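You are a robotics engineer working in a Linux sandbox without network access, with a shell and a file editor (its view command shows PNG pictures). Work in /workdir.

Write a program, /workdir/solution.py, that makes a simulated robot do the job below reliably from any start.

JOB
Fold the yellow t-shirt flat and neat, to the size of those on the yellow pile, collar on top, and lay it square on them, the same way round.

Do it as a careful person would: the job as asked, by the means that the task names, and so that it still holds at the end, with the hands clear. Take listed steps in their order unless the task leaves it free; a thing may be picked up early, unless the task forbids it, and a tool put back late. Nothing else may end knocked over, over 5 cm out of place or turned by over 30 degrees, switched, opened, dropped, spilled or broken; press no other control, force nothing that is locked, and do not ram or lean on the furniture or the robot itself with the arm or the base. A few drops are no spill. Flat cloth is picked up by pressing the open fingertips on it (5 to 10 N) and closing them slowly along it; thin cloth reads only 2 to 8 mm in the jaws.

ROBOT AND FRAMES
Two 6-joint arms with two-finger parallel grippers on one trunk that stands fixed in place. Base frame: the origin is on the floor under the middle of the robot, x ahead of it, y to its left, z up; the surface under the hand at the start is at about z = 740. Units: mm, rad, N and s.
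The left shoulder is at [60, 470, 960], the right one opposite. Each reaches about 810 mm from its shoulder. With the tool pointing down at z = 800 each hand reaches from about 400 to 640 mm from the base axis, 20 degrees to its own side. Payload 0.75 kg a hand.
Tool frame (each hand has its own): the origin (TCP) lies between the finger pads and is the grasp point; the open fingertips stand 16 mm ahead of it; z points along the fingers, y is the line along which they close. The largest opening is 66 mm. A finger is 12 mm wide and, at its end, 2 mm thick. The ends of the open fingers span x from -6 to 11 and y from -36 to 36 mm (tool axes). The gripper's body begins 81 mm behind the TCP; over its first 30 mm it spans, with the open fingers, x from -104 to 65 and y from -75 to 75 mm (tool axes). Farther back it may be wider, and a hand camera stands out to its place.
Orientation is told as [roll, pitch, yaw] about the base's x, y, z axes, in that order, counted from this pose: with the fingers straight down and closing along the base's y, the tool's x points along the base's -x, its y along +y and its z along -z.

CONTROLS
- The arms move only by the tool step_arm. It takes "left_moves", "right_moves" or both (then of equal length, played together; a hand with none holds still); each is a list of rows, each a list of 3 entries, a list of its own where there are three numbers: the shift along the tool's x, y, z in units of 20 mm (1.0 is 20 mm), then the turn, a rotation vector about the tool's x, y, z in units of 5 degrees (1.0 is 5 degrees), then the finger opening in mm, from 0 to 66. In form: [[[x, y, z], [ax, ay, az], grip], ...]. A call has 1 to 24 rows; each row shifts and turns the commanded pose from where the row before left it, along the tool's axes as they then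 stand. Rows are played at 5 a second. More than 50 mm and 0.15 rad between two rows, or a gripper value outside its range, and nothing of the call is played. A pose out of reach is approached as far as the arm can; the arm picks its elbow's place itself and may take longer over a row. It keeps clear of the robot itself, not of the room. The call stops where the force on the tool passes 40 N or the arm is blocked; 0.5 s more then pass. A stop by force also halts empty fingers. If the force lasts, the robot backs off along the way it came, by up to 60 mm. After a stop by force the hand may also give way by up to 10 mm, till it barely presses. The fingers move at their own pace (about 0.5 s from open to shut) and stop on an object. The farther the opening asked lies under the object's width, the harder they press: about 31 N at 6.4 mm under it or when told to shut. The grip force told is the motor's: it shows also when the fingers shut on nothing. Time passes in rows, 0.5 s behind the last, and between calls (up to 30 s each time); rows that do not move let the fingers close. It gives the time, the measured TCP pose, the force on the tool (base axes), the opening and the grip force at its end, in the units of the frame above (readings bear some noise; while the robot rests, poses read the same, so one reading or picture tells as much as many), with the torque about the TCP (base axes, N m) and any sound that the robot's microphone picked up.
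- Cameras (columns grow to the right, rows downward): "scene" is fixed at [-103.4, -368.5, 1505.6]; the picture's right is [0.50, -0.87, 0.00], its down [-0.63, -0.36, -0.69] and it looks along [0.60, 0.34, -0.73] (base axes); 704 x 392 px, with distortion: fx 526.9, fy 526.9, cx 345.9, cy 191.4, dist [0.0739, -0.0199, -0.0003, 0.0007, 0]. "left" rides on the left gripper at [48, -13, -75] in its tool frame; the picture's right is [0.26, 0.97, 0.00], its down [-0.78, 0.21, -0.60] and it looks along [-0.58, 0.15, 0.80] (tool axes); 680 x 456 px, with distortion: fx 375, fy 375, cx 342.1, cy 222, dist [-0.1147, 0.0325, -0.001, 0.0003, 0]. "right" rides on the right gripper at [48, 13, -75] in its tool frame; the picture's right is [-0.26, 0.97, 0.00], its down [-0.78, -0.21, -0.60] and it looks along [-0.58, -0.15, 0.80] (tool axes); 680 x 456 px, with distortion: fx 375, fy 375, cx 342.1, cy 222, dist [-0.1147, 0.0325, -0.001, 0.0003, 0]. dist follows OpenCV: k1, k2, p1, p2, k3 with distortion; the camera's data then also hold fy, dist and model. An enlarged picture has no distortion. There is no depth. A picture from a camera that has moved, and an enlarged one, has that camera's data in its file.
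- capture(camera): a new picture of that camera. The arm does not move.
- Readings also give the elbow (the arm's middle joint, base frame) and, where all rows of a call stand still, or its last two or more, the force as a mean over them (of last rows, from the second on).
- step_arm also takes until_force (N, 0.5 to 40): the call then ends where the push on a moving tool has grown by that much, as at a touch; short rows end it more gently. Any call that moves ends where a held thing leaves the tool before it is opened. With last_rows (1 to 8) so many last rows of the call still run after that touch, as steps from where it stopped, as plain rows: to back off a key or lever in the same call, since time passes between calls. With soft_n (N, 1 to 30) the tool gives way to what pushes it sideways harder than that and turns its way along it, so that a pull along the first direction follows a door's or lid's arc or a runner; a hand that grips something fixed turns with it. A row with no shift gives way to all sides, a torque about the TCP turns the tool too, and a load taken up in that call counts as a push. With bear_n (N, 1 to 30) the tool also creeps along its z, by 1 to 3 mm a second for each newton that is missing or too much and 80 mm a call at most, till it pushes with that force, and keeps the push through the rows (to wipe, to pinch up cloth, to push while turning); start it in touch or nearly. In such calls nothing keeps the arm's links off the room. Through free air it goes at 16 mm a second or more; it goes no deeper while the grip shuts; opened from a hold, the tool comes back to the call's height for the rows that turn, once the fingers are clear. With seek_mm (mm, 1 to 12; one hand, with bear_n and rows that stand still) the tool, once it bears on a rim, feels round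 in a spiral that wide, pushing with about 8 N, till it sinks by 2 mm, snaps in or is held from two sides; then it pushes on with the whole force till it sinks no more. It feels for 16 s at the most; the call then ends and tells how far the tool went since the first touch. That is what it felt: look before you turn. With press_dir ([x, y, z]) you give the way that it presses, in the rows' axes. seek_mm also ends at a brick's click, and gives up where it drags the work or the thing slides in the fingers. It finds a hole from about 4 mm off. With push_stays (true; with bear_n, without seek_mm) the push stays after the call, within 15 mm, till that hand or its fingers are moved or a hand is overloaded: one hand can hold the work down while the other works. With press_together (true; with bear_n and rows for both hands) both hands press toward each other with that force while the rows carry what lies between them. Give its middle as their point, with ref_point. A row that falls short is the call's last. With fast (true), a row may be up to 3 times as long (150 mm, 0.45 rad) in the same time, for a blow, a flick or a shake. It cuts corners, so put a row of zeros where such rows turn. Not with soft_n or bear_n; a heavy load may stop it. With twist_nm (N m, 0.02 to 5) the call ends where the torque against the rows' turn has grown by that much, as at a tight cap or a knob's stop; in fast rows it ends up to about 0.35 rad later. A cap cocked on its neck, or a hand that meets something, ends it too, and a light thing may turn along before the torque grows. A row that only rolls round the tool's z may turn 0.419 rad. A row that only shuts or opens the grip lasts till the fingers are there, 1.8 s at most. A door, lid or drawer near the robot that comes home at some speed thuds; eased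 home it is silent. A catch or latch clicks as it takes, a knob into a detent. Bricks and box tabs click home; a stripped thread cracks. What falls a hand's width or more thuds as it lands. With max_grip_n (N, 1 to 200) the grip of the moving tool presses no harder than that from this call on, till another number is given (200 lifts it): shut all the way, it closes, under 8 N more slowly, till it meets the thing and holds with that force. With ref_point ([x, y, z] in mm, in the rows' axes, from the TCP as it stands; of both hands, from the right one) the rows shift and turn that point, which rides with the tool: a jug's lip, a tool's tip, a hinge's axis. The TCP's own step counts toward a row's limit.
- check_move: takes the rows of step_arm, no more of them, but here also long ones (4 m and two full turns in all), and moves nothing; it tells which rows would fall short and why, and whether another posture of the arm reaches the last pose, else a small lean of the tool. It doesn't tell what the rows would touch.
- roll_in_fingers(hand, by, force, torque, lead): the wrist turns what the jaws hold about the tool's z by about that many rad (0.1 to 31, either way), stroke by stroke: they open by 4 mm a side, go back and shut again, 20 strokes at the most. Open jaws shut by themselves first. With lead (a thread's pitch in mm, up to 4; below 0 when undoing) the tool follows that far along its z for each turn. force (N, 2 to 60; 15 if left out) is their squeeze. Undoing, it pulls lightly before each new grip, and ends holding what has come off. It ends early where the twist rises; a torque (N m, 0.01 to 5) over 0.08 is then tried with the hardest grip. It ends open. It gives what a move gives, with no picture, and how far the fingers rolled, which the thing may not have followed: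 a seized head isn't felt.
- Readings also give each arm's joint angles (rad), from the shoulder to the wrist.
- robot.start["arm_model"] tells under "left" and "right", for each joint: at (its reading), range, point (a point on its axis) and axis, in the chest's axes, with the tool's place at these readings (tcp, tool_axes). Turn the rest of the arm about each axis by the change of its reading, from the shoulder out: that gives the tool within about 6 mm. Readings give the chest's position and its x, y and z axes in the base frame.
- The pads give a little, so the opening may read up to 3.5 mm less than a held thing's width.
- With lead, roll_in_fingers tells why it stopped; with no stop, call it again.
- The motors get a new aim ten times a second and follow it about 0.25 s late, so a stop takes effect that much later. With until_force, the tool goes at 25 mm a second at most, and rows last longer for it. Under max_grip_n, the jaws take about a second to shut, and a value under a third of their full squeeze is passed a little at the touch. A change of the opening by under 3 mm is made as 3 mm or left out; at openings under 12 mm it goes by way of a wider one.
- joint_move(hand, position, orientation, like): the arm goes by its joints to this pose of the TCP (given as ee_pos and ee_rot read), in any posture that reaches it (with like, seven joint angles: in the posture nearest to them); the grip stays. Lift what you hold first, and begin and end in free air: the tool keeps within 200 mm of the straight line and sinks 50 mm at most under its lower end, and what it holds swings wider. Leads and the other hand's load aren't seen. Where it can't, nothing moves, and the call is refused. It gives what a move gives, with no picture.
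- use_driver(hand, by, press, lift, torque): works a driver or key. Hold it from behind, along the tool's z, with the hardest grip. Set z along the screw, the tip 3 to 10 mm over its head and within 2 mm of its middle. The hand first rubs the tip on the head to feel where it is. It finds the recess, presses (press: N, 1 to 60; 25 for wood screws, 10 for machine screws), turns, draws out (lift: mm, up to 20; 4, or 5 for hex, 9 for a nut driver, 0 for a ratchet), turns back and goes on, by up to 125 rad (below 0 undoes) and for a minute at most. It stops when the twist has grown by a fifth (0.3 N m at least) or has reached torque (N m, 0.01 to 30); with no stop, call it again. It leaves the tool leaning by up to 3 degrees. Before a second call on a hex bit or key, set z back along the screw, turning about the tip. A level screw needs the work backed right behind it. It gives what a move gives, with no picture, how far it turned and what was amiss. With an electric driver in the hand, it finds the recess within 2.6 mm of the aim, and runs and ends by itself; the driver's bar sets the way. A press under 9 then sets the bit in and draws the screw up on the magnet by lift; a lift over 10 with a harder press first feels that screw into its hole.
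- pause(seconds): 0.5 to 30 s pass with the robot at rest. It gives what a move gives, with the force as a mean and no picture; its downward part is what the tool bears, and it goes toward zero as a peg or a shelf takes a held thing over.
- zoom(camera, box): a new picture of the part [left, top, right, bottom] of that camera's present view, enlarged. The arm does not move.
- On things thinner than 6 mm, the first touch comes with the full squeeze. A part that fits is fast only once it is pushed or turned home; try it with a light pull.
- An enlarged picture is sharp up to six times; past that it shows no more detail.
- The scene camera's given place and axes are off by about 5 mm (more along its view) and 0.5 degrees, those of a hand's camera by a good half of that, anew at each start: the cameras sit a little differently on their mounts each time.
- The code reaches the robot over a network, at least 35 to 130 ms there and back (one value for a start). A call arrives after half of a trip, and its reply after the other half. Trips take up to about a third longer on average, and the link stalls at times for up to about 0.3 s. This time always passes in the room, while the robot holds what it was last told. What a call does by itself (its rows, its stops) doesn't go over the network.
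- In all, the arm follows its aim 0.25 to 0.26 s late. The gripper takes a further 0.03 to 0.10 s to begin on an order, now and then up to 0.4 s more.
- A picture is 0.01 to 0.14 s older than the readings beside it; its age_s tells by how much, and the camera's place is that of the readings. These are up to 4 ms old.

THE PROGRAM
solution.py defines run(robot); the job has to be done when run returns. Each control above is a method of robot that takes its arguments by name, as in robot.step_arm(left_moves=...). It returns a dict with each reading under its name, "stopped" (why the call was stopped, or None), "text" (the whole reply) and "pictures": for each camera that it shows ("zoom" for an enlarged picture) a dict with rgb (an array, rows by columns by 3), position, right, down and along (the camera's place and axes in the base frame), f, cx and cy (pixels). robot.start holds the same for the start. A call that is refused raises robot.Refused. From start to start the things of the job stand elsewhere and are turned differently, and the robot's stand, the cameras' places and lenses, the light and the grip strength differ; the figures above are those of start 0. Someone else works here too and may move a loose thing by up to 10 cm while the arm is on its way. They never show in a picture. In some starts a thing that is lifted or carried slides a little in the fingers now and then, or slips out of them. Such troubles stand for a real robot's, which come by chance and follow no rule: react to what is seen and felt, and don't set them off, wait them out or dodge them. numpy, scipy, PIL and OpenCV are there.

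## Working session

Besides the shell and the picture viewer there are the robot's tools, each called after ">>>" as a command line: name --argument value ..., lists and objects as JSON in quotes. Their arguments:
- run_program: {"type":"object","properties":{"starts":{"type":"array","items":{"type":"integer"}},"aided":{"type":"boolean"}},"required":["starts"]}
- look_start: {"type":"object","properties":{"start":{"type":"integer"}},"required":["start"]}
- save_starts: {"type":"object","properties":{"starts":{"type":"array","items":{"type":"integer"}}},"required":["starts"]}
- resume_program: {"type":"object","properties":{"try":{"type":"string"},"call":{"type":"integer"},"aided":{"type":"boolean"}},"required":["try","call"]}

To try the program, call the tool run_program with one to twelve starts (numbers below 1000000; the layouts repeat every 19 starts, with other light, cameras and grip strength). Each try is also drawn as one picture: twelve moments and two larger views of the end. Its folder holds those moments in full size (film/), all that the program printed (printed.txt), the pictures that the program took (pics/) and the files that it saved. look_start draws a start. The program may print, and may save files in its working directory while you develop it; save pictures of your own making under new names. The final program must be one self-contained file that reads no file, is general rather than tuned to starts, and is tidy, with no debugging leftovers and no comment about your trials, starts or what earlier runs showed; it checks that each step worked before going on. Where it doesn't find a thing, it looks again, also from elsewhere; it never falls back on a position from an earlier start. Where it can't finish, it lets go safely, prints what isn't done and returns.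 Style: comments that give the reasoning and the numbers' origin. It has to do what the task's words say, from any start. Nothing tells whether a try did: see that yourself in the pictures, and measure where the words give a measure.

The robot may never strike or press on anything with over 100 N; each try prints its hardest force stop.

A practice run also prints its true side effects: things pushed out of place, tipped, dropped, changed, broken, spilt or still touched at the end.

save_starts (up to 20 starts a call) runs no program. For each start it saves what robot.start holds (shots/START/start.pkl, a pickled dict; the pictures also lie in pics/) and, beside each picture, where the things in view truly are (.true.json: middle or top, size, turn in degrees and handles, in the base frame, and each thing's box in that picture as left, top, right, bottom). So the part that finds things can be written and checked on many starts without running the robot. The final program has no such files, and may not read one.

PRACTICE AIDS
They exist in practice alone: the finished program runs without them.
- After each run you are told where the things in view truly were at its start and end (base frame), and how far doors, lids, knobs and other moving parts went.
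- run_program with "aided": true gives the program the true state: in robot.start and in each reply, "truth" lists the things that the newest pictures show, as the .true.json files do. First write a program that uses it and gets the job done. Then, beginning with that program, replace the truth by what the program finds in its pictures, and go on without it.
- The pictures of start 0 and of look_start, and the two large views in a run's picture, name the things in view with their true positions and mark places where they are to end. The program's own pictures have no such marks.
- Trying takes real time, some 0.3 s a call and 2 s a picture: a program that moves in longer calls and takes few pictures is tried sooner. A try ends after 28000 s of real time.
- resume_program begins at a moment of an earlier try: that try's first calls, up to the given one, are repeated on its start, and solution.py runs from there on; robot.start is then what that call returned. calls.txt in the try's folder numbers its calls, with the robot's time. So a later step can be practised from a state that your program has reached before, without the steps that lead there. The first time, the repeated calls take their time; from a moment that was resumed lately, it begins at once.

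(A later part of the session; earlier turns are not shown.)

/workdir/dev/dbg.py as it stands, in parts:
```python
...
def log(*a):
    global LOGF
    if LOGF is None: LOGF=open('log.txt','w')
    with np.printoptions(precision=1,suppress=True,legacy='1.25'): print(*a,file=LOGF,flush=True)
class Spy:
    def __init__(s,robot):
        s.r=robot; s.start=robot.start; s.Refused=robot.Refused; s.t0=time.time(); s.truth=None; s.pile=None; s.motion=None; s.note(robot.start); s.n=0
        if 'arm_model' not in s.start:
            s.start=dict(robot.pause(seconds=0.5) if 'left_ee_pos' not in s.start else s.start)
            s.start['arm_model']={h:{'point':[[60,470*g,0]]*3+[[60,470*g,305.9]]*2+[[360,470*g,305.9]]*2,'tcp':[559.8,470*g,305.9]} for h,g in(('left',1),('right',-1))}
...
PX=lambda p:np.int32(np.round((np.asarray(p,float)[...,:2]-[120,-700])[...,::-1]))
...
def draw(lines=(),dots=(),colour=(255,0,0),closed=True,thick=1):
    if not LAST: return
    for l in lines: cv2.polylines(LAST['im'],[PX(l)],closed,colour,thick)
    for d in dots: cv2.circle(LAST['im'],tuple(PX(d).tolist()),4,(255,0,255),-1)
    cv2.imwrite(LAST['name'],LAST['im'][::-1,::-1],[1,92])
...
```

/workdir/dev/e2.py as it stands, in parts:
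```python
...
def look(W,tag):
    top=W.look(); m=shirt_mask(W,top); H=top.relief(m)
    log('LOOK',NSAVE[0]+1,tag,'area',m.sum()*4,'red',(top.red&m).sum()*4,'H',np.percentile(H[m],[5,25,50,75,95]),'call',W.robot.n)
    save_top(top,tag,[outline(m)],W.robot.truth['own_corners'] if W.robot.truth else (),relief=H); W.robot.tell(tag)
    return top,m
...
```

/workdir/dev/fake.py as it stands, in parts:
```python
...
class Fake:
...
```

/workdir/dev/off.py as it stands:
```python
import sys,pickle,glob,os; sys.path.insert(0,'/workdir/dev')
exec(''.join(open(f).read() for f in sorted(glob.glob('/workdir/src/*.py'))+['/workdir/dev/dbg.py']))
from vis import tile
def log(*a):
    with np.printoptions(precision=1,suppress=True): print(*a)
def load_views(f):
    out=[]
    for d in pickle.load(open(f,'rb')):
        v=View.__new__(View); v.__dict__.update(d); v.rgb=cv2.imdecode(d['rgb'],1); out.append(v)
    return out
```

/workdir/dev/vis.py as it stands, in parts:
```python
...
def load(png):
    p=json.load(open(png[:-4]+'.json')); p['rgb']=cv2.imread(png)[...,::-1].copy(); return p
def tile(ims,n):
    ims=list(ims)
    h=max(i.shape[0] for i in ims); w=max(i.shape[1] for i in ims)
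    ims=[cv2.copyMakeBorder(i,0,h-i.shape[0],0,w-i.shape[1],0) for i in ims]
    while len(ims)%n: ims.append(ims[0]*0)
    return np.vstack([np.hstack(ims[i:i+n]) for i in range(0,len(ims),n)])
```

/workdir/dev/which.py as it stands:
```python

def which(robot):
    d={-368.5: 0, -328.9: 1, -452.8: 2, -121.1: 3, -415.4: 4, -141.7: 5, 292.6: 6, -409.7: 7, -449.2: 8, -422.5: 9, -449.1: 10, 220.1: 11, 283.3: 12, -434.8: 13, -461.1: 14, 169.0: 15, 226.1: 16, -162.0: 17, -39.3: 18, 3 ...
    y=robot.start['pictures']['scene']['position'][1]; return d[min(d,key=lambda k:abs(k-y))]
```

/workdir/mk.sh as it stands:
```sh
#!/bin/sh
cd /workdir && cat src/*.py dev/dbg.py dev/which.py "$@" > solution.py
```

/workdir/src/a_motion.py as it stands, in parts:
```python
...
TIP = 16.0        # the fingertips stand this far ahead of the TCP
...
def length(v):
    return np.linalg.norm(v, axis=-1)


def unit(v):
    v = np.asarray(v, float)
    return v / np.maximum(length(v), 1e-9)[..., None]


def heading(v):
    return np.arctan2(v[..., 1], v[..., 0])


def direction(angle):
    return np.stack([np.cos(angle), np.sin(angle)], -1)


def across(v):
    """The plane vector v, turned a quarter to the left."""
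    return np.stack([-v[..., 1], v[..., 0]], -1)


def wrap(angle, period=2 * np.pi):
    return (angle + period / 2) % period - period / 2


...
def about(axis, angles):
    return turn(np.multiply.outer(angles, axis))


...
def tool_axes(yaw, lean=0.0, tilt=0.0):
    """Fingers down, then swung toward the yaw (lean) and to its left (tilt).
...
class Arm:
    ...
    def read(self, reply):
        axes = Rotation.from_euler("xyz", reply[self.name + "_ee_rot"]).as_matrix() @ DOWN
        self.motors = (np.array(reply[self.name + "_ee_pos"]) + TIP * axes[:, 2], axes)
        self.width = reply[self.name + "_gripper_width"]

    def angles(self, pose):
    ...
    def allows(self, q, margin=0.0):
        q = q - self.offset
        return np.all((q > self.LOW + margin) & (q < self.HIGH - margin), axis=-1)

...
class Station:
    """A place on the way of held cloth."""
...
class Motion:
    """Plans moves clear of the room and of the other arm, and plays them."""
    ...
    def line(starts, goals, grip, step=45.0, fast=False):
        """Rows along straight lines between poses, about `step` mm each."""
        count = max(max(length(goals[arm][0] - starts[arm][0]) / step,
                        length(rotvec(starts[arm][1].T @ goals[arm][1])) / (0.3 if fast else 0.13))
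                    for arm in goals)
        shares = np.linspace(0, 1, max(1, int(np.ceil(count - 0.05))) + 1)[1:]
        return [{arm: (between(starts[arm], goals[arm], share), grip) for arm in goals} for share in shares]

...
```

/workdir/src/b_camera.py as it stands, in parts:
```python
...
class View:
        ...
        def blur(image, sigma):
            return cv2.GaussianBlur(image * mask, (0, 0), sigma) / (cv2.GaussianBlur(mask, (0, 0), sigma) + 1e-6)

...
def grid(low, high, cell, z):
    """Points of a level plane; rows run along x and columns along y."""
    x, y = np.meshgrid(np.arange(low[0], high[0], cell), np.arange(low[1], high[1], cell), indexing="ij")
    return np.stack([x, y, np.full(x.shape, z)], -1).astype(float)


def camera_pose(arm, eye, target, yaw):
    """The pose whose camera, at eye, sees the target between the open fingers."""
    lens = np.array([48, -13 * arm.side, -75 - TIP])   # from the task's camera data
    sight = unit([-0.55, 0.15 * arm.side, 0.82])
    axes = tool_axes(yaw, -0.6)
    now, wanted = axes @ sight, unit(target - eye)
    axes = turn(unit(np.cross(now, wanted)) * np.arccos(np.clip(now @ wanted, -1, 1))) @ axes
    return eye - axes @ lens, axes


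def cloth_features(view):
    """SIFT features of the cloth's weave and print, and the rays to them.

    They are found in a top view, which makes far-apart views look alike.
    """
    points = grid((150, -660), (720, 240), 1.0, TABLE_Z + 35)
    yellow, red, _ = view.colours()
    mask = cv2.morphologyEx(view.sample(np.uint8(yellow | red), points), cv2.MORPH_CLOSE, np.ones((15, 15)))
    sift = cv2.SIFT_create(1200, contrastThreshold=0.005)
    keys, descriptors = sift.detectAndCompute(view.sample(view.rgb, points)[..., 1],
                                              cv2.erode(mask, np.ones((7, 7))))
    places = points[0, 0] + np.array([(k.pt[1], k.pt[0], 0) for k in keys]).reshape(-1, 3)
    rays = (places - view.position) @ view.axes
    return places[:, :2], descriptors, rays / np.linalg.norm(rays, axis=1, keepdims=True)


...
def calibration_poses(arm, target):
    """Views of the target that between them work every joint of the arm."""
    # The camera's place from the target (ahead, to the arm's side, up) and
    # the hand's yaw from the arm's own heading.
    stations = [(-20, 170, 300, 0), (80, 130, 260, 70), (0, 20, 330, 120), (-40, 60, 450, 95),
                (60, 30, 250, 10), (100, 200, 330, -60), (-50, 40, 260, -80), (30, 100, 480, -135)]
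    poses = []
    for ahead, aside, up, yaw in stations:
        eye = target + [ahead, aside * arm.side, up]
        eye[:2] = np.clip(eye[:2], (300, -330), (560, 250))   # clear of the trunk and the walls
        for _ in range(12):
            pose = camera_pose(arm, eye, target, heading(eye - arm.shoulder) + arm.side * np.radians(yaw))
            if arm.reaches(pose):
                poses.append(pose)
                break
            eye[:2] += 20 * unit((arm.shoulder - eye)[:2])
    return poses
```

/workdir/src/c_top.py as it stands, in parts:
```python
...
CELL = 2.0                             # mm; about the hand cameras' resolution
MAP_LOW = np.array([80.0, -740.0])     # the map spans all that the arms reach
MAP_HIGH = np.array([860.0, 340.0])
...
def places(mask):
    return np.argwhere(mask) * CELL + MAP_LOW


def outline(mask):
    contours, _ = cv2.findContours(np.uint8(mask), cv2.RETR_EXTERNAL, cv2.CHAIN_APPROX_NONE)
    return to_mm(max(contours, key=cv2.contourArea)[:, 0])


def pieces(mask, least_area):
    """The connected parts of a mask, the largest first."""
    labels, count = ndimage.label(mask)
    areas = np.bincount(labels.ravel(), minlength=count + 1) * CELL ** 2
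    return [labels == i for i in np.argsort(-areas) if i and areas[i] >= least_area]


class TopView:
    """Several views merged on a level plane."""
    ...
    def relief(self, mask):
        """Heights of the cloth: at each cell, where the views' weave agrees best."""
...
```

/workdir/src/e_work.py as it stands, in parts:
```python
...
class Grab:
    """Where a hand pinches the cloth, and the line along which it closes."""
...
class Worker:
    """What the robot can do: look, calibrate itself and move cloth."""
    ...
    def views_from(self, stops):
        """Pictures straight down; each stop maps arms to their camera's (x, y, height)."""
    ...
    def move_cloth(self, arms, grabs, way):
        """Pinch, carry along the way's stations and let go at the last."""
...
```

View /workdir/pics/a.jpg

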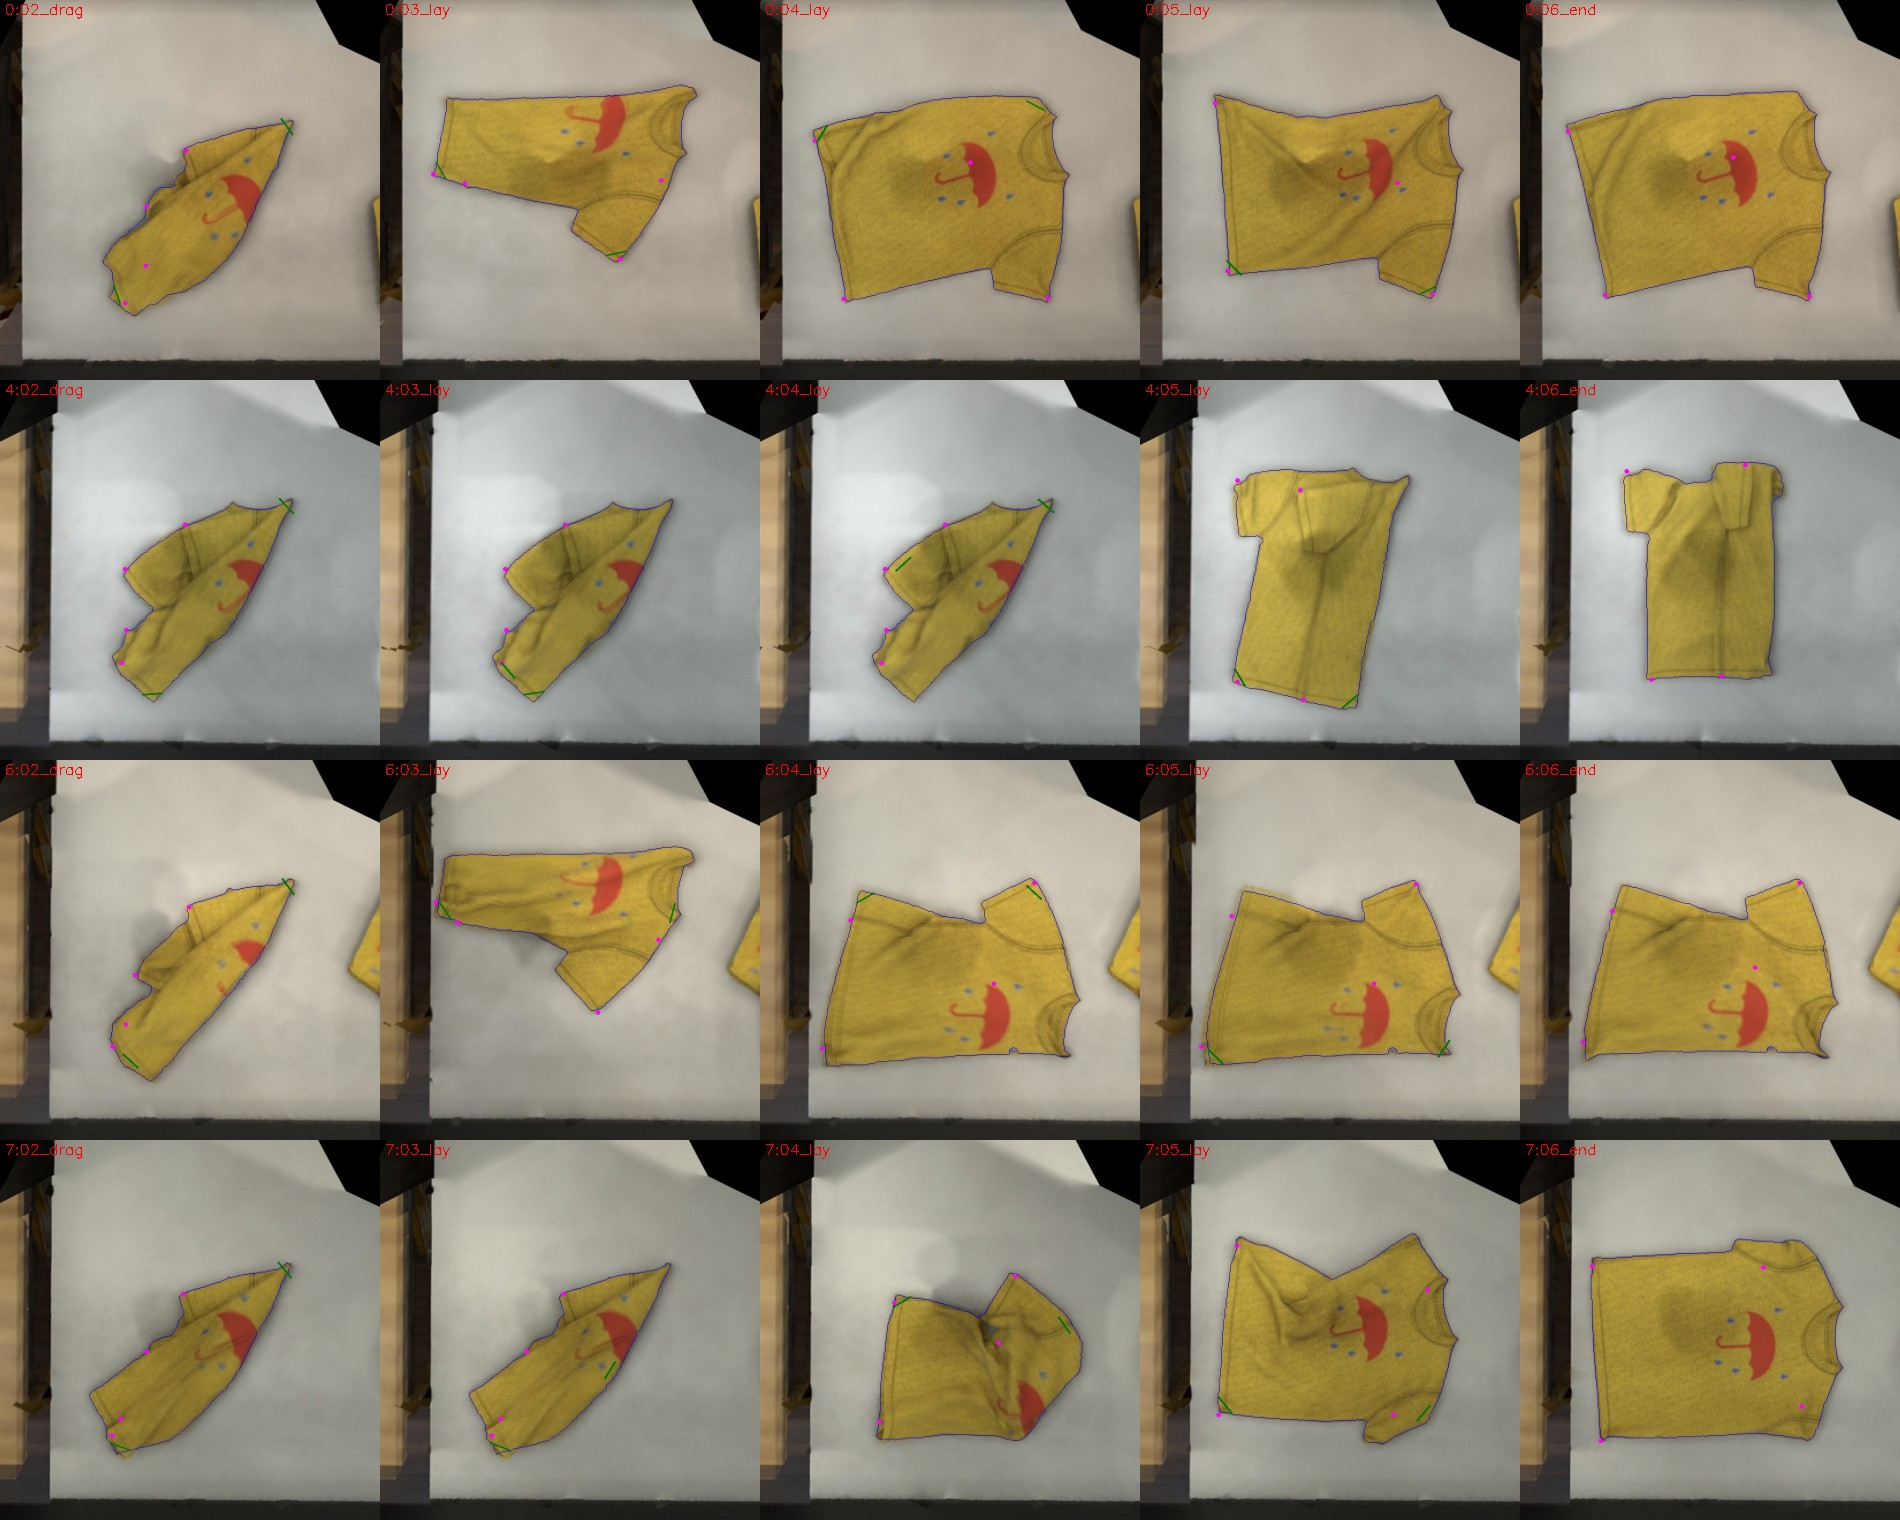

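```bash
cd /workdir && tail -30 runs/008_start12/log.txt | grep '^  #\|  > ' | cut -c1-200; head -2 runs/008_start14/log.txt; tail -1 runs/008_start12/calls.txt | cut -c1-300; cat > /tmp/t2.py <<'E'
exec(open('/workdir/dev/off.py').read())
import fake
np.set_printoptions(precision=2,suppress=True)
F=fake.Fake(14); W=Worker(F); R=W.right
_pl=Motion.play
def pl(self,rows,fast=False):
    for r in rows:
        if R in r: print(R.angles(r[R][0]),r[R][0][0].round())
    return _pl(self,rows,fast)
Motion.play=pl
print(F.start['right_joint angles'],R.angles(R.aim),F.start['right_ee_pos'],F.start['right_ee_rot'])
W.views_from([{a:(500,125*a.side-30,520) for a in W.arms}])
print(F.start['arm_model']['right']['range'])
ims=[]
for f in('7/top06_end','0/top04_lay','6/top04_lay'):
    im=cv2.imread(f'/workdir/runs/008_start{f}.jpg')[140:580,80:620].copy()
    for x in range(0,540,50): cv2.line(im,(x,0),(x,440),(90,90,90),1); cv2.putText(im,str(x),(x+2,10),0,0.35,(0,0,255))
    for y in range(0,440,50): cv2.line(im,(0,y),(540,y),(90,90,90),1); cv2.putText(im,str(y),(2,y+10),0,0.35,(0,0,255))
    ims.append(im)
cv2.imwrite('/workdir/pics/a.jpg',np.hstack(ims),[1,92])
for r,i in(('7',6),('0',4),('6',4),('0',3),('6',3)):
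    top=TopView(load_views(f'/workdir/runs/008_start{r}/views{i:02d}.pkl')); m=pieces(top.cloth,5000)[0]
    P=cv2.approxPolyDP(np.float32(outline(m)),5,True)[:,0]; print(r,i,m.sum()*4,(top.red&m).sum()*4,places(top.red&m).mean(0),P.astype(int).tolist())
E
python3 /tmp/t2.py
```

```text
  #53 rows 9 t 66.3 real 153 | l at [ 490  172 1144] err [ 8 40 18] F [ 2 -2  3] w 66.0 | r at [ 523 -166 1102] err [ 24   2 -44] F [-4 -3 -1] w 66.0
     > right hand out of reach, approached as far as the arm can: row 7 (row 7: the arm is stretched; short by 10.0 mm and 0.017 rad)
  #1 rows 11 t 3.1 real 2 | l at [ 484  131 1117] err [ 2 -1 -9] F [ 4 -7  2] w 65.9 | r at [ 505 -172 1135] err [  5  -5 -11] F [-2 -2 -2] w 65.9
     > right hand out of reach, approached as far as the arm can: row 10 (row 10: the arm is stretched; short by 11.0 mm and 0.192 rad)
53 66.3 s step_arm
[0.51, 0.185, 0.0, 1.477, 0.0, 1.496, 0.504] [ 0.51  0.38  1.28 -0.    1.5   0.51] [417.4, -270.8, 1017.0] [-0.009, 0.014, 0.003]
[ 0.54  0.44  1.15 -0.06  1.54  0.21] [ 437. -259. 1017.]
[ 0.57  0.49  1.02 -0.12  1.58 -0.08] [ 455. -248. 1033.]
[ 0.6   0.54  0.9  -0.18  1.63 -0.37] [ 470. -236. 1049.]
[ 0.63  0.6   0.77 -0.24  1.67 -0.66] [ 483. -224. 1065.]
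[ 0.66  0.65  0.64 -0.3   1.72 -0.95] [ 493. -212. 1081.]
[ 0.69  0.71  0.51 -0.36  1.76 -1.25] [ 500. -201. 1096.]
[ 0.73  0.76  0.38 -0.42  1.8  -1.54] [ 505. -191. 1110.]
[ 0.76  0.82  0.26 -0.48  1.85 -1.83] [ 506. -182. 1124.]
[ 0.79  0.87  0.13 -0.55  1.89 -2.12] [ 505. -174. 1136.]
[ 0.82  0.92  0.   -0.61  1.94 -2.42] [ 500. -167. 1146.]
[[-3.05433, 3.05433], [-1.81514, 1.22173], [0.0, 0.0], [0.03491, 3.10669], [-3.05433, 3.05433], [-1.8326, 2.19911], [-3.05433, 3.05433]]
7 6 133732 3988 [ 443.23 -137.41] [[286, -232], [340, -248], [404, -280], [436, -268], [478, -268], [510, -282], [598, -236], [622, -212], [628, -102], [604, -78], [592, 154], [468, 154], [280, 136], [286, 124], [282, 4], [290, -150], [278, -222]]
0 4 127436 3964 [ 501.67 -103.3 ] [[276, -220], [364, -242], [474, -248], [498, -256], [544, -230], [580, -228], [596, -236], [628, -206], [634, -114], [626, -20], [572, 186], [276, 128], [334, -114], [330, -122], [298, -128]]
6 4 109244 3904 [ 350.89 -129.95] [[270, 164], [288, -150], [300, -160], [290, -170], [284, -256], [324, -248], [354, -256], [384, -276], [436, -254], [518, -236], [586, -202], [594, -188], [556, -110], [520, -112], [516, -106], [528, -36], [552, 24], [572, 106], [334, 168]]
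0 3 84692 3432 [ 586.62 -122.28] [[636, -270], [648, -262], [652, -240], [632, -124], [628, 162], [496, 186], [474, 128], [438, -58], [430, -64], [398, -54], [344, -130], [428, -198], [514, -234], [532, -252], [554, -244], [600, -246]]
6 3 74064 3092 [ 579.08 -118.02] [[624, -266], [642, -260], [650, -238], [638, -184], [634, 154], [626, 168], [530, 180], [506, 94], [500, 18], [468, -44], [432, -26], [364, -94], [420, -162], [530, -242], [596, -242], [612, -248]]
```

View /workdir/pics/a.jpg

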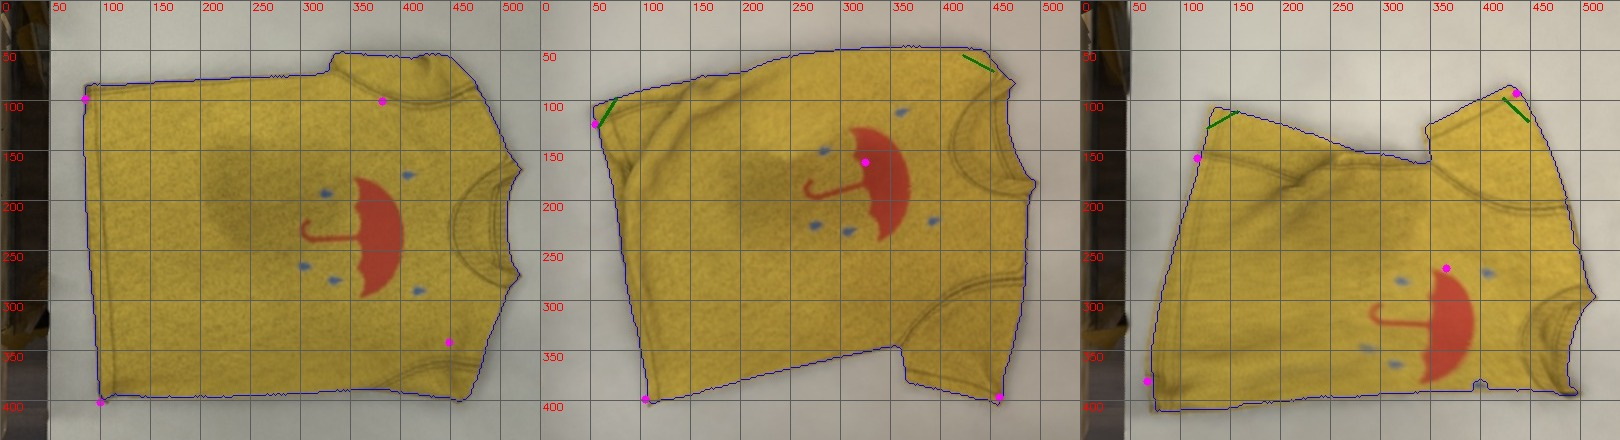

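```bash
cd /workdir && cat > src/d_shirt.py <<'E'


# --------------------------------------------------------------- the shirt

# The shirt lying flat, measured in top views, in mm from the middle of its
# hem: (toward the collar, to one side).
HEM = (0, 155)
ARMPIT = (250, 153)
CUFF = (243, 188)
SLEEVE = (322, 238)
SHOULDER = (390, 122)
NECK = (427, 53)
PRINT = (283, 0)      # the middle of the red print on its front
PRINT_AREA = 3950.0
HALF_SHAPE = np.array([(0, 0), HEM, ARMPIT, CUFF, SLEEVE, SHOULDER, (412, 68), NECK, (413, 25), (412, 0)], float)
SHAPE = np.concatenate([HALF_SHAPE, HALF_SHAPE[-2:0:-1] * (1, -1)])
FLAT_AREA = cv2.contourArea(np.float32(SHAPE))


def shape_kernel(angle, cell, radius):
    """Weights that reward cloth ending on the flat shape's edge and punish cloth beyond it."""
    up = direction(angle)
    corners = (SHAPE - PRINT) @ np.array([up, across(up)]) / cell + radius
    inside = cv2.fillPoly(np.zeros((2 * radius + 1,) * 2, np.float32), [np.int32(corners[:, ::-1] * 16)], 1, shift=4)
    wide = cv2.GaussianBlur(inside, (0, 0), 16 / cell)
    return cv2.GaussianBlur(inside, (0, 0), 7 / cell) - wide + 0.1 * np.minimum(4 * wide, 1)


class Shirt:
    """The shirt as it lies, with the flat shape fitted to its outline."""

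    def __init__(self, top, mask):
        self.top = top
        self.mask = mask
        self.points = places(mask)
        self.edge = outline(mask)
        self.centre = self.points.mean(0)
        self.area = len(self.points) * CELL ** 2
        self.red = places(top.red & mask)
        self.print_share = len(self.red) * CELL ** 2 / PRINT_AREA
        self.heights = top.relief(mask)
        self.fit()

    def fit(self):
        """Try every turn and place. Folds only take cloth inside the flat shape."""
        shrink, radius = 3, 64
        cell = shrink * CELL
        small = cv2.blur(np.float32(self.mask), (shrink, shrink))[::shrink, ::shrink]
        spots = grid(MAP_LOW, MAP_HIGH, cell, 0)[..., :2]
        bonus = 0
        if self.print_share > 0.3:
            bonus = 20 * self.print_share * np.exp(-(length(spots - self.red.mean(0)) / 40) ** 2)
        angles = np.radians(np.arange(0, 360, 3))
        scores = np.array([cv2.filter2D(small, -1, shape_kernel(angle, cell, radius),
                                        borderType=cv2.BORDER_CONSTANT) + bonus for angle in angles])
        angle, row, column = np.unravel_index(scores.argmax(), scores.shape)
        self.up = direction(angles[angle])
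        self.axes = np.array([self.up, across(self.up)])
        self.origin = spots[row, column] - PRINT @ self.axes

    def place(self, point, side=1):
        return self.origin + np.multiply(point, (1, side)) @ self.axes

    def agreement(self, line, side):
        """The share of a line of the flat shape that runs along the outline."""
        points = np.concatenate([np.linspace(a, b, int(length(np.subtract(b, a)) / 8))
                                 for a, b in zip(line, line[1:])])
        return np.mean(cKDTree(self.edge).query(self.place(points, side))[0] < 18)
E
cat > /tmp/t3.py <<'E'
exec(open('/workdir/dev/off.py').read())
ims=[]
fs=[f for f in sorted(glob.glob('/workdir/runs/00[78]*/views0[3-9].pkl'))]
for f in fs:
    top=TopView(load_views(f)); m=pieces(top.cloth,5000)[0]
    t=time.time(); S=Shirt(top,m); t=time.time()-t
    im=cv2.imread(glob.glob(f.replace('views','top')[:-4]+'*')[0])[::-1,::-1].copy()
    cv2.polylines(im,[PX(S.place(SHAPE))],True,(0,0,255),2); im=cv2.resize(im[::-1,::-1][60:660,60:660],(310,310))
    a=[[round(S.agreement(l,s),1) for l in([(0,60),HEM,(230,153)],[SLEEVE,SHOULDER,NECK])] for s in(1,-1)]
    ims.append(cv2.putText(im,'%.2f %s'%(S.area/FLAT_AREA,np.array(a).tolist()),(2,14),0,0.45,(0,0,0)))
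print(FLAT_AREA,t); cv2.imwrite('/workdir/pics/a.jpg',tile(ims,6))
E
python3 /tmp/t3.py
```

```text
137625.0 1.2736549377441406
```

View /workdir/pics/a.jpg

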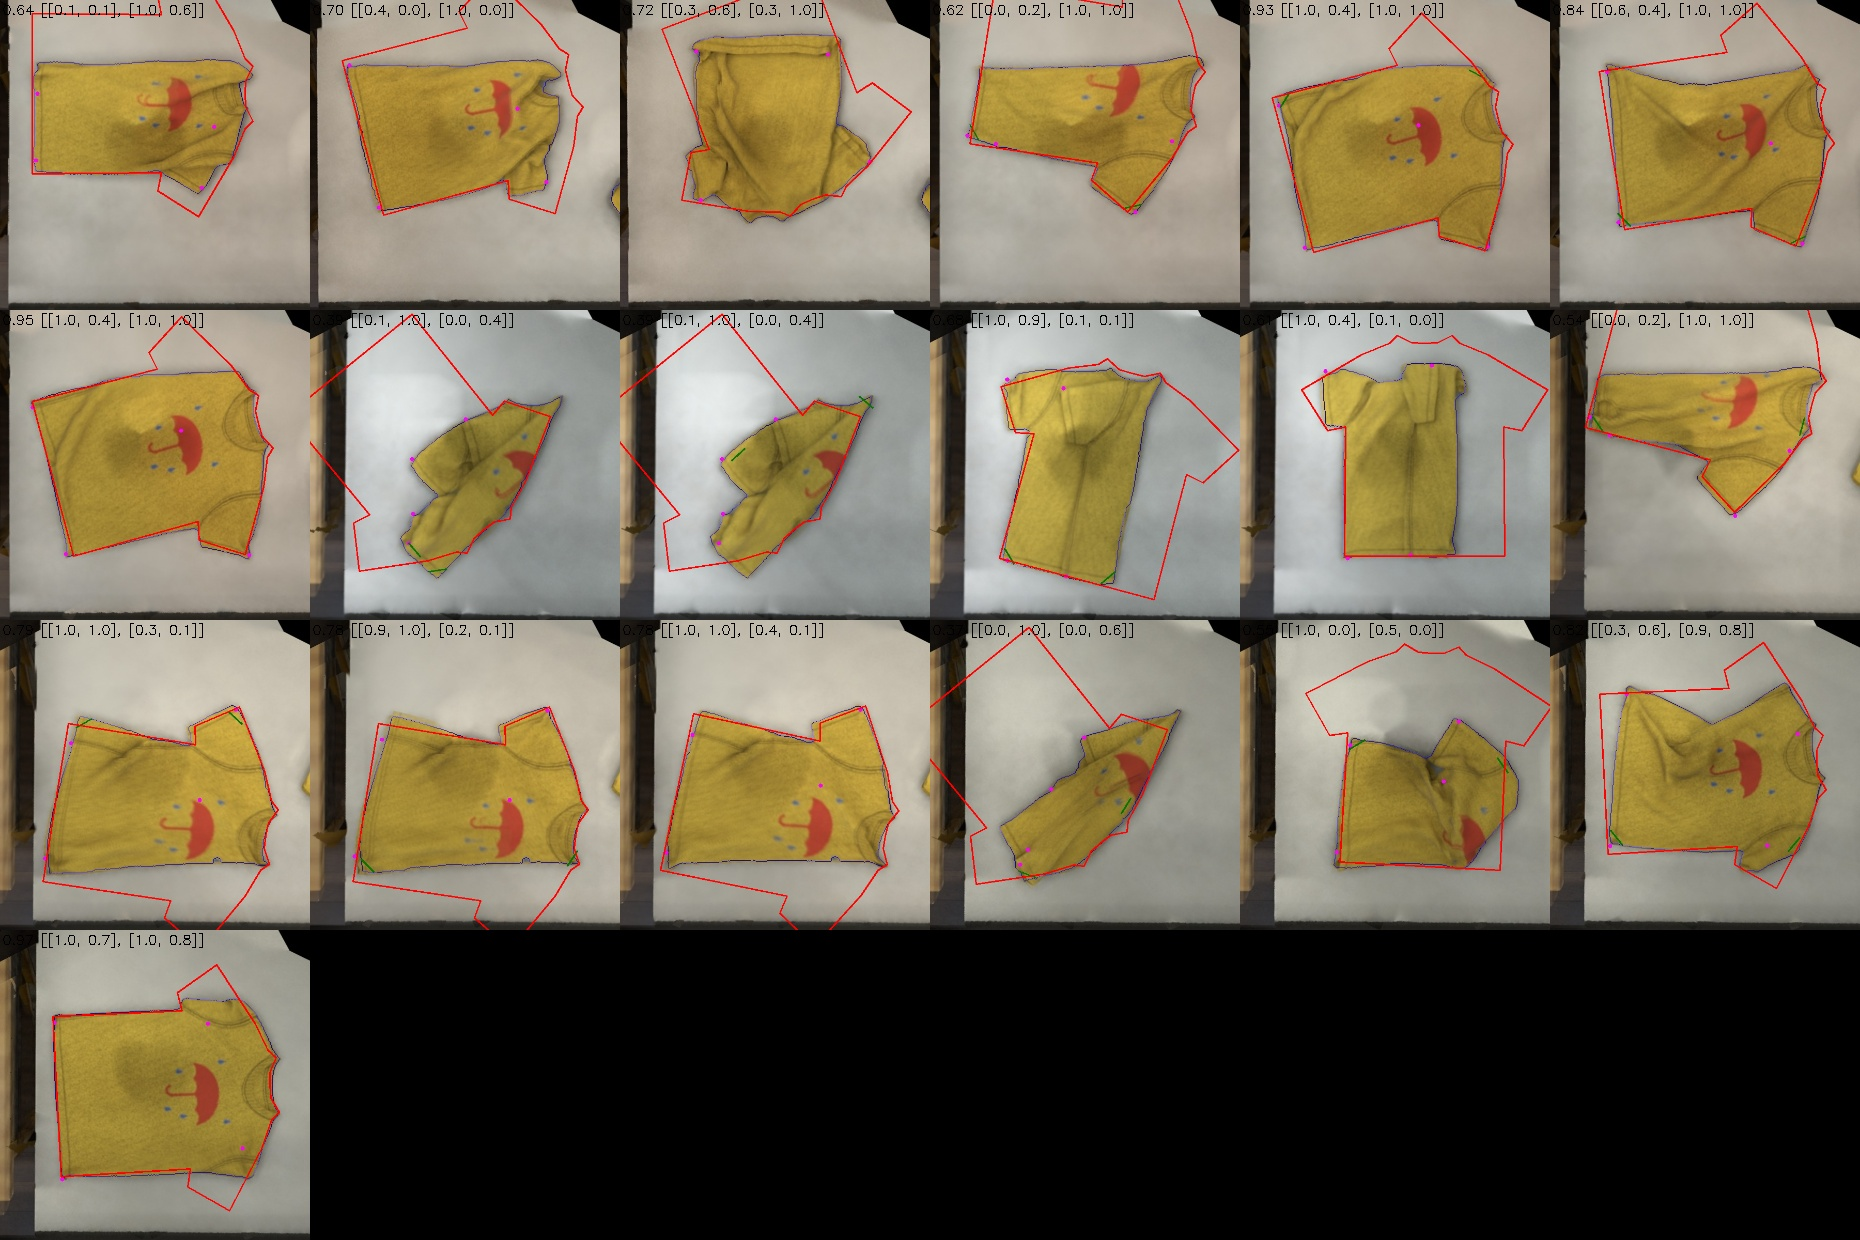

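```bash
cd /workdir && python3 - <<'E'
s=open('src/b_camera.py').read()
a=s.index('def camera_pose'); b=s.index('def cloth_features')
s=s[:a]+'''def camera_pose(arm, eye, target, yaw):
    """The pose whose camera sees the target between the open fingers.

    The camera is at eye, or as much nearer to the shoulder as reach demands.
    """
    lens = np.array([48, -13 * arm.side, -75 - TIP])   # from the task's camera data
    sight = unit([-0.55, 0.15 * arm.side, 0.82])
    rough = tool_axes(yaw, -0.6)
    for retreat in range(0, 240, 10):
        place = eye + retreat * unit(arm.shoulder - eye)
        now, wanted = rough @ sight, unit(target - place)
        axes = about(unit(np.cross(now, wanted)), np.arccos(np.clip(now @ wanted, -1, 1))) @ rough
        if arm.allows(arm.angles((place - axes @ lens, axes)), 0.03):
            return place - axes @ lens, axes
    return None


'''+s[b:]
a=s.index('        for _ in range(12):')
s=s[:a]+'''        poses.append(camera_pose(arm, eye, target, heading(eye - arm.shoulder) + arm.side * np.radians(yaw)))
    return [pose for pose in poses if pose]
'''
open('src/b_camera.py','w').write(s)
E
cat > dev/state.py <<'E'
import sys,pickle,re
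r=sys.argv[1]; o=pickle.load(open(f'/workdir/runs/{r}/offsets.pkl','rb'))
room=re.findall(r'Room\(near=([\d.-]+), left=([\d.-]+), right=([\d.-]+)',open(f'/workdir/runs/{r}/log.txt').read())[-1]
open('/workdir/dev/st.py','w').write(f'''
def restore(W):
    for a,(o,m) in zip(W.arms,{[(a.tolist(),b.tolist()) for a,b in o]}): a.offset=np.array(o); a.mount=np.array(m)
    W.room.near,W.room.left,W.room.right={",".join(room)}
    log(W.room); pickle.dump([(a.offset,a.mount) for a in W.arms],open('offsets.pkl','wb'))
''')
E
python3 dev/state.py 008_start7; tail -4 runs/008_start7/calls.txt; grep '^  #' runs/008_start7/log.txt | tail -2; sed -n '/^def shirt_mask/,/^def spread/p' dev/e2.py | head -n -1 > dev/common.py
cat > dev/f1.py <<'E'

def run(robot):
    robot=Spy(robot); W=Worker(robot); robot.motion=M=W.motion; L,R=W.arms; restore(W)
    try:
        top,m=look(W,'flat'); S=Shirt(top,m); draw([S.place(SHAPE)],colour=(0,0,255))
        for side in(1,-1):
            us=(14,388); grabs=[Grab(S.place((u,98),side),S.axes[1]) for u in us]
            out=S.axes[1]*side
            st=lambda v,h,**k:Station([(*S.place((u,v),side),h) for u in us],step=30,**k)
            W.move_cloth(W.arms,grabs,[st(50,80),st(-40,150),st(10,130),st(60,60),st(82,10,lean=-0.6*out,care=1)])
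            look(W,'side')
        grabs=[Grab(S.place((192,76),side),S.up) for side in(1,-1)]
        rot=wrap(0-heading(S.up))
        st=lambda x,h,**k:Station([(x,-60+s*76,h) for s in(1,-1)],rot,step=30,**k)
        W.move_cloth(W.arms,grabs,[Station([(*S.place((260,76),s),140) for s in(1,-1)],step=30),Station([(*S.place((260,76),s),250) for s in(1,-1)],step=30),st(520,250),st(430,100),st(310,16,lean=(0.6,0),care=1)])
        look(W,'half')
    except Exception: log(traceback.format_exc()); print(traceback.format_exc()[-200:])
E
./mk.sh dev/st.py dev/common.py dev/f1.py;  sed -i 's/; restore(W)$/; restore(W) if "Fake" not in str(robot.r) else 0/' dev/f1.py; ./mk.sh dev/st.py dev/common.py dev/f1.py; python3 dev/fake.py 7 runs/008_start7/top06*.jpg; grep -v '^  #' /tmp/fk/log.txt | grep -v TRUTH| cut -c1-250
```

```text
104 157.6 s capture
105 159.6 s step_arm
106 159.6 s capture
107 159.7 s capture
  #102 rows 21 t 157.5 real 435 | l at [ 484  133 1123] err [ 2  1 -3] F [ 3 -2  2] w 66.1 | r at [ 499 -165 1137] err [-1  2 -9] F [5 6 4] w 66.1
  #105 rows 7 t 159.6 real 438 | l at [ 411  160 1152] err [ 1 -3 -5] F [ 4 -6  3] w 66.1 | r at [ 411 -219 1154] err [ 1  3 -3] F [5 8 4] w 66.1
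LOOK 1 flat area 130124 red 4164 H [4.9 5.1 5.1 5.2 5.2] call 6
MOVE ['left', 'right'] [(array([535.8, 139.8]), 3.0), (array([ 555.4, -233.7]), 3.0)] to [[520.0, 139.0, 10.0], [539.0, -235.0, 10.0]]
  plan cost 3.26 cpu 1.6 [('l', 'off', -45.0, 'z0', array([0.2, 0.3]), 'z1', array([0.2, 0.3])), ('r', 'off', -0.0, 'z0', array([0., 0.]), 'z1', array([-0.2, -0. ]))]
LOOK 2 side area 130124 red 4164 H [4.9 5.1 5.1 5.2 5.2] call 19
MOVE ['left', 'right'] [(array([340.1, 129.5]), 3.0), (array([ 359.6, -244. ]), 3.0)] to [[356.0, 130.0, 10.0], [376.0, -243.0, 10.0]]
  plan cost 0.63 cpu 0.9 [('l', 'off', 0.0, 'z0', array([-0. ,  0.2]), 'z1', array([0.3, 0.2])), ('r', 'off', -0.0, 'z0', array([-0., -0.]), 'z1', array([0.3, 0. ]))]
LOOK 3 side area 130124 red 4164 H [4.9 5.1 5.1 5.2 5.2] call 32
MOVE ['left', 'right'] [(array([523.1, -39.1]), -87.0), (array([371.3, -47.1]), -87.0)] to [[310, 16, 16], [310, -136, 16]]
  plan cost 6.95 cpu 2.2 [('l', 'off', -65.0, 'z0', array([ 0.3, -0.6]), 'z1', array([ 0.4, -0. ])), ('r', 'off', -15.0, 'z0', array([ 0.2, -0. ]), 'z1', array([0.4, 0.1]))]
LOOK 4 half area 130124 red 4164 H [4.9 5.1 5.1 5.2 5.2] call 46
```

```bash
cd /workdir && cat > dev/f1.py <<'E'

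def run(robot):
    fake='Fake' in str(robot); robot=Spy(robot); W=Worker(robot); robot.motion=M=W.motion; L,R=W.arms; restore(W)
    try:
        top,m=look(W,'flat'); S=Shirt(top,m); draw([S.place(SHAPE)],colour=(0,0,255))
        us=(14,388); grabs=[Grab(S.place((u,98),-1),S.axes[1]) for u in us]; rot=wrap(-np.pi/2-heading(S.up))
        st=lambda x,h,**k:Station([(x,y,h) for y in(110,110-374)],rot,**k)
        W.move_cloth(W.arms,grabs,[Station([(*g.spot,100) for g in grabs]),st(420,330),st(600,330,step=80),st(480,110,step=70),st(380,40),st(315,10,lean=(0.6,0),care=1,step=30)])
        top,m=look(W,'side'); S=Shirt(top,m); draw([S.place(SHAPE)],colour=(0,0,255))
        if fake: S.origin=np.array([395,124.])
        grabs=[Grab(S.place((u,98)),S.axes[1]) for u in us]
        st=lambda v,h,**k:Station([(*S.place((u,v)),h) for u in us],step=30,**k)
        W.move_cloth(W.arms,grabs,[st(40,90),st(-60,165),st(10,140),st(60,65),st(82,10,lean=-0.6*S.axes[1],care=1)])
        look(W,'side')
        grabs=[Grab(S.place((192,76),side),S.up) for side in(-1,1)]
        st=lambda u,h,**k:Station([(*S.place((u,76),s),h) for s in(-1,1)],step=30,**k)
        W.move_cloth(W.arms,grabs,[st(250,120),st(340,215),st(290,195),st(230,90),st(190,16,lean=0.5*S.up,care=1)])
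        look(W,'half')
    except Exception: log(traceback.format_exc()); print(traceback.format_exc()[-200:])
E
./mk.sh dev/st.py dev/common.py dev/f1.py; python3 dev/fake.py 7 runs/008_start7/top06*.jpg; grep -v '^  #' /tmp/fk/log.txt | grep -v TRUTH| cut -c1-250
```

```text
Room(near=176.0, left=190.0, right=-580.0)
LOOK 1 flat area 110304 red 2484 H [15.3 28.1 38.  50.5 66.1] call 6
MOVE ['left', 'right'] [(array([310.1, 111.5]), 3.0), (array([ 329.6, -262. ]), 3.0)] to [[315, 110, 10], [315, -264, 10]]
  plan cost 1.06 cpu 1.3 [('l', 'off', 0.0, 'z0', array([-0.,  0.]), 'z1', array([0.3, 0. ])), ('r', 'off', -0.0, 'z0', array([0., 0.]), 'z1', array([ 0.3, -0.2]))]
LOOK 2 side area 110304 red 2484 H [15.3 28.1 38.  50.5 66.1] call 19
MOVE ['left', 'right'] [(array([493.6, 115.1]), 3.0), (array([ 513.2, -258.3]), 3.0)] to [[478.0, 114.0, 10.0], [497.0, -259.0, 10.0]]
  plan cost 0.62 cpu 0.9 [('l', 'off', 0.0, 'z0', array([-0.,  0.]), 'z1', array([-0.2, -0. ])), ('r', 'off', -0.0, 'z0', array([0., 0.]), 'z1', array([-0.3, -0. ]))]
LOOK 3 side area 110304 red 2484 H [15.3 28.1 38.  50.5 66.1] call 32
MOVE ['left', 'right'] [(array([329.2, -71.7]), -87.0), (array([480.9, -63.8]), -87.0)] to [[329.0, -70.0, 16.0], [481.0, -62.0, 16.0]]
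  plan cost 1.20 cpu 0.6 [('l', 'off', 0.0, 'z0', array([0.3, 0. ]), 'z1', array([ 0.2, -0.3])), ('r', 'off', 0.0, 'z0', array([-0., -0.]), 'z1', array([-0. ,  0.2]))]
LOOK 4 half area 110304 red 2484 H [15.3 28.1 38.  50.5 66.1] call 46
```

>>> resume_program --try "008_start7" --call 105 --aided true

```text
start 7: the program ran to its end; ended at 203 s after 27 calls; force stops 0; side effects: none; picture: runs/009_start7/film.png
truly, at the start (base frame, mm): yellow t-shirt middle [384.0, -96.0, 762.0], its own corners (two of the hem, then the upper outer ends) [[337.0, -125.0, 743.0], [387.0, -90.0, 742.0], [424.0, -154.0, 741.0], [327.0, 13.0, 742.0]], the middle of its top edge [425.0, -56.0, 742.0], 22% lying open; folded yellow t-shirt middle [462.0, -498.0, 771.0], turned -109.0 degrees; folded yellow t-shirt middle [457.0, -504.0, 750.0], turned -112.0 degrees
truly, at the end (base frame, mm): yellow t-shirt middle [416.0, -96.0, 749.0], its own corners (two of the hem, then the upper outer ends) [[520.0, 126.0, 742.0], [365.0, 129.0, 751.0], [437.0, -217.0, 741.0], [426.0, -212.0, 754.0]], the middle of its top edge [409.0, -287.0, 742.0], 57% lying open; folded yellow t-shirt middle [462.0, -498.0, 771.0], turned -109.0 degrees; folded yellow t-shirt middle [457.0, -504.0, 750.0], turned -112.0 degrees
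truly, parts that move: fourth bench drawer slides from 0 (shut) to 360 (open) mm: 0 at the start, 0 to 0 on the way, 0 at the end
~~~~~~~~^^^^^^^^^^^^^^^^^^^^^^^^^^^^^^^^^^^^^^^^^^^^^^^^^^^^^^^^^^^^^^^^^^^^^^^^
  File "solution.py", line 272, in call
    raise Interrupted(trouble)
<run_path>.Interrupted: a pose was out of reach
```

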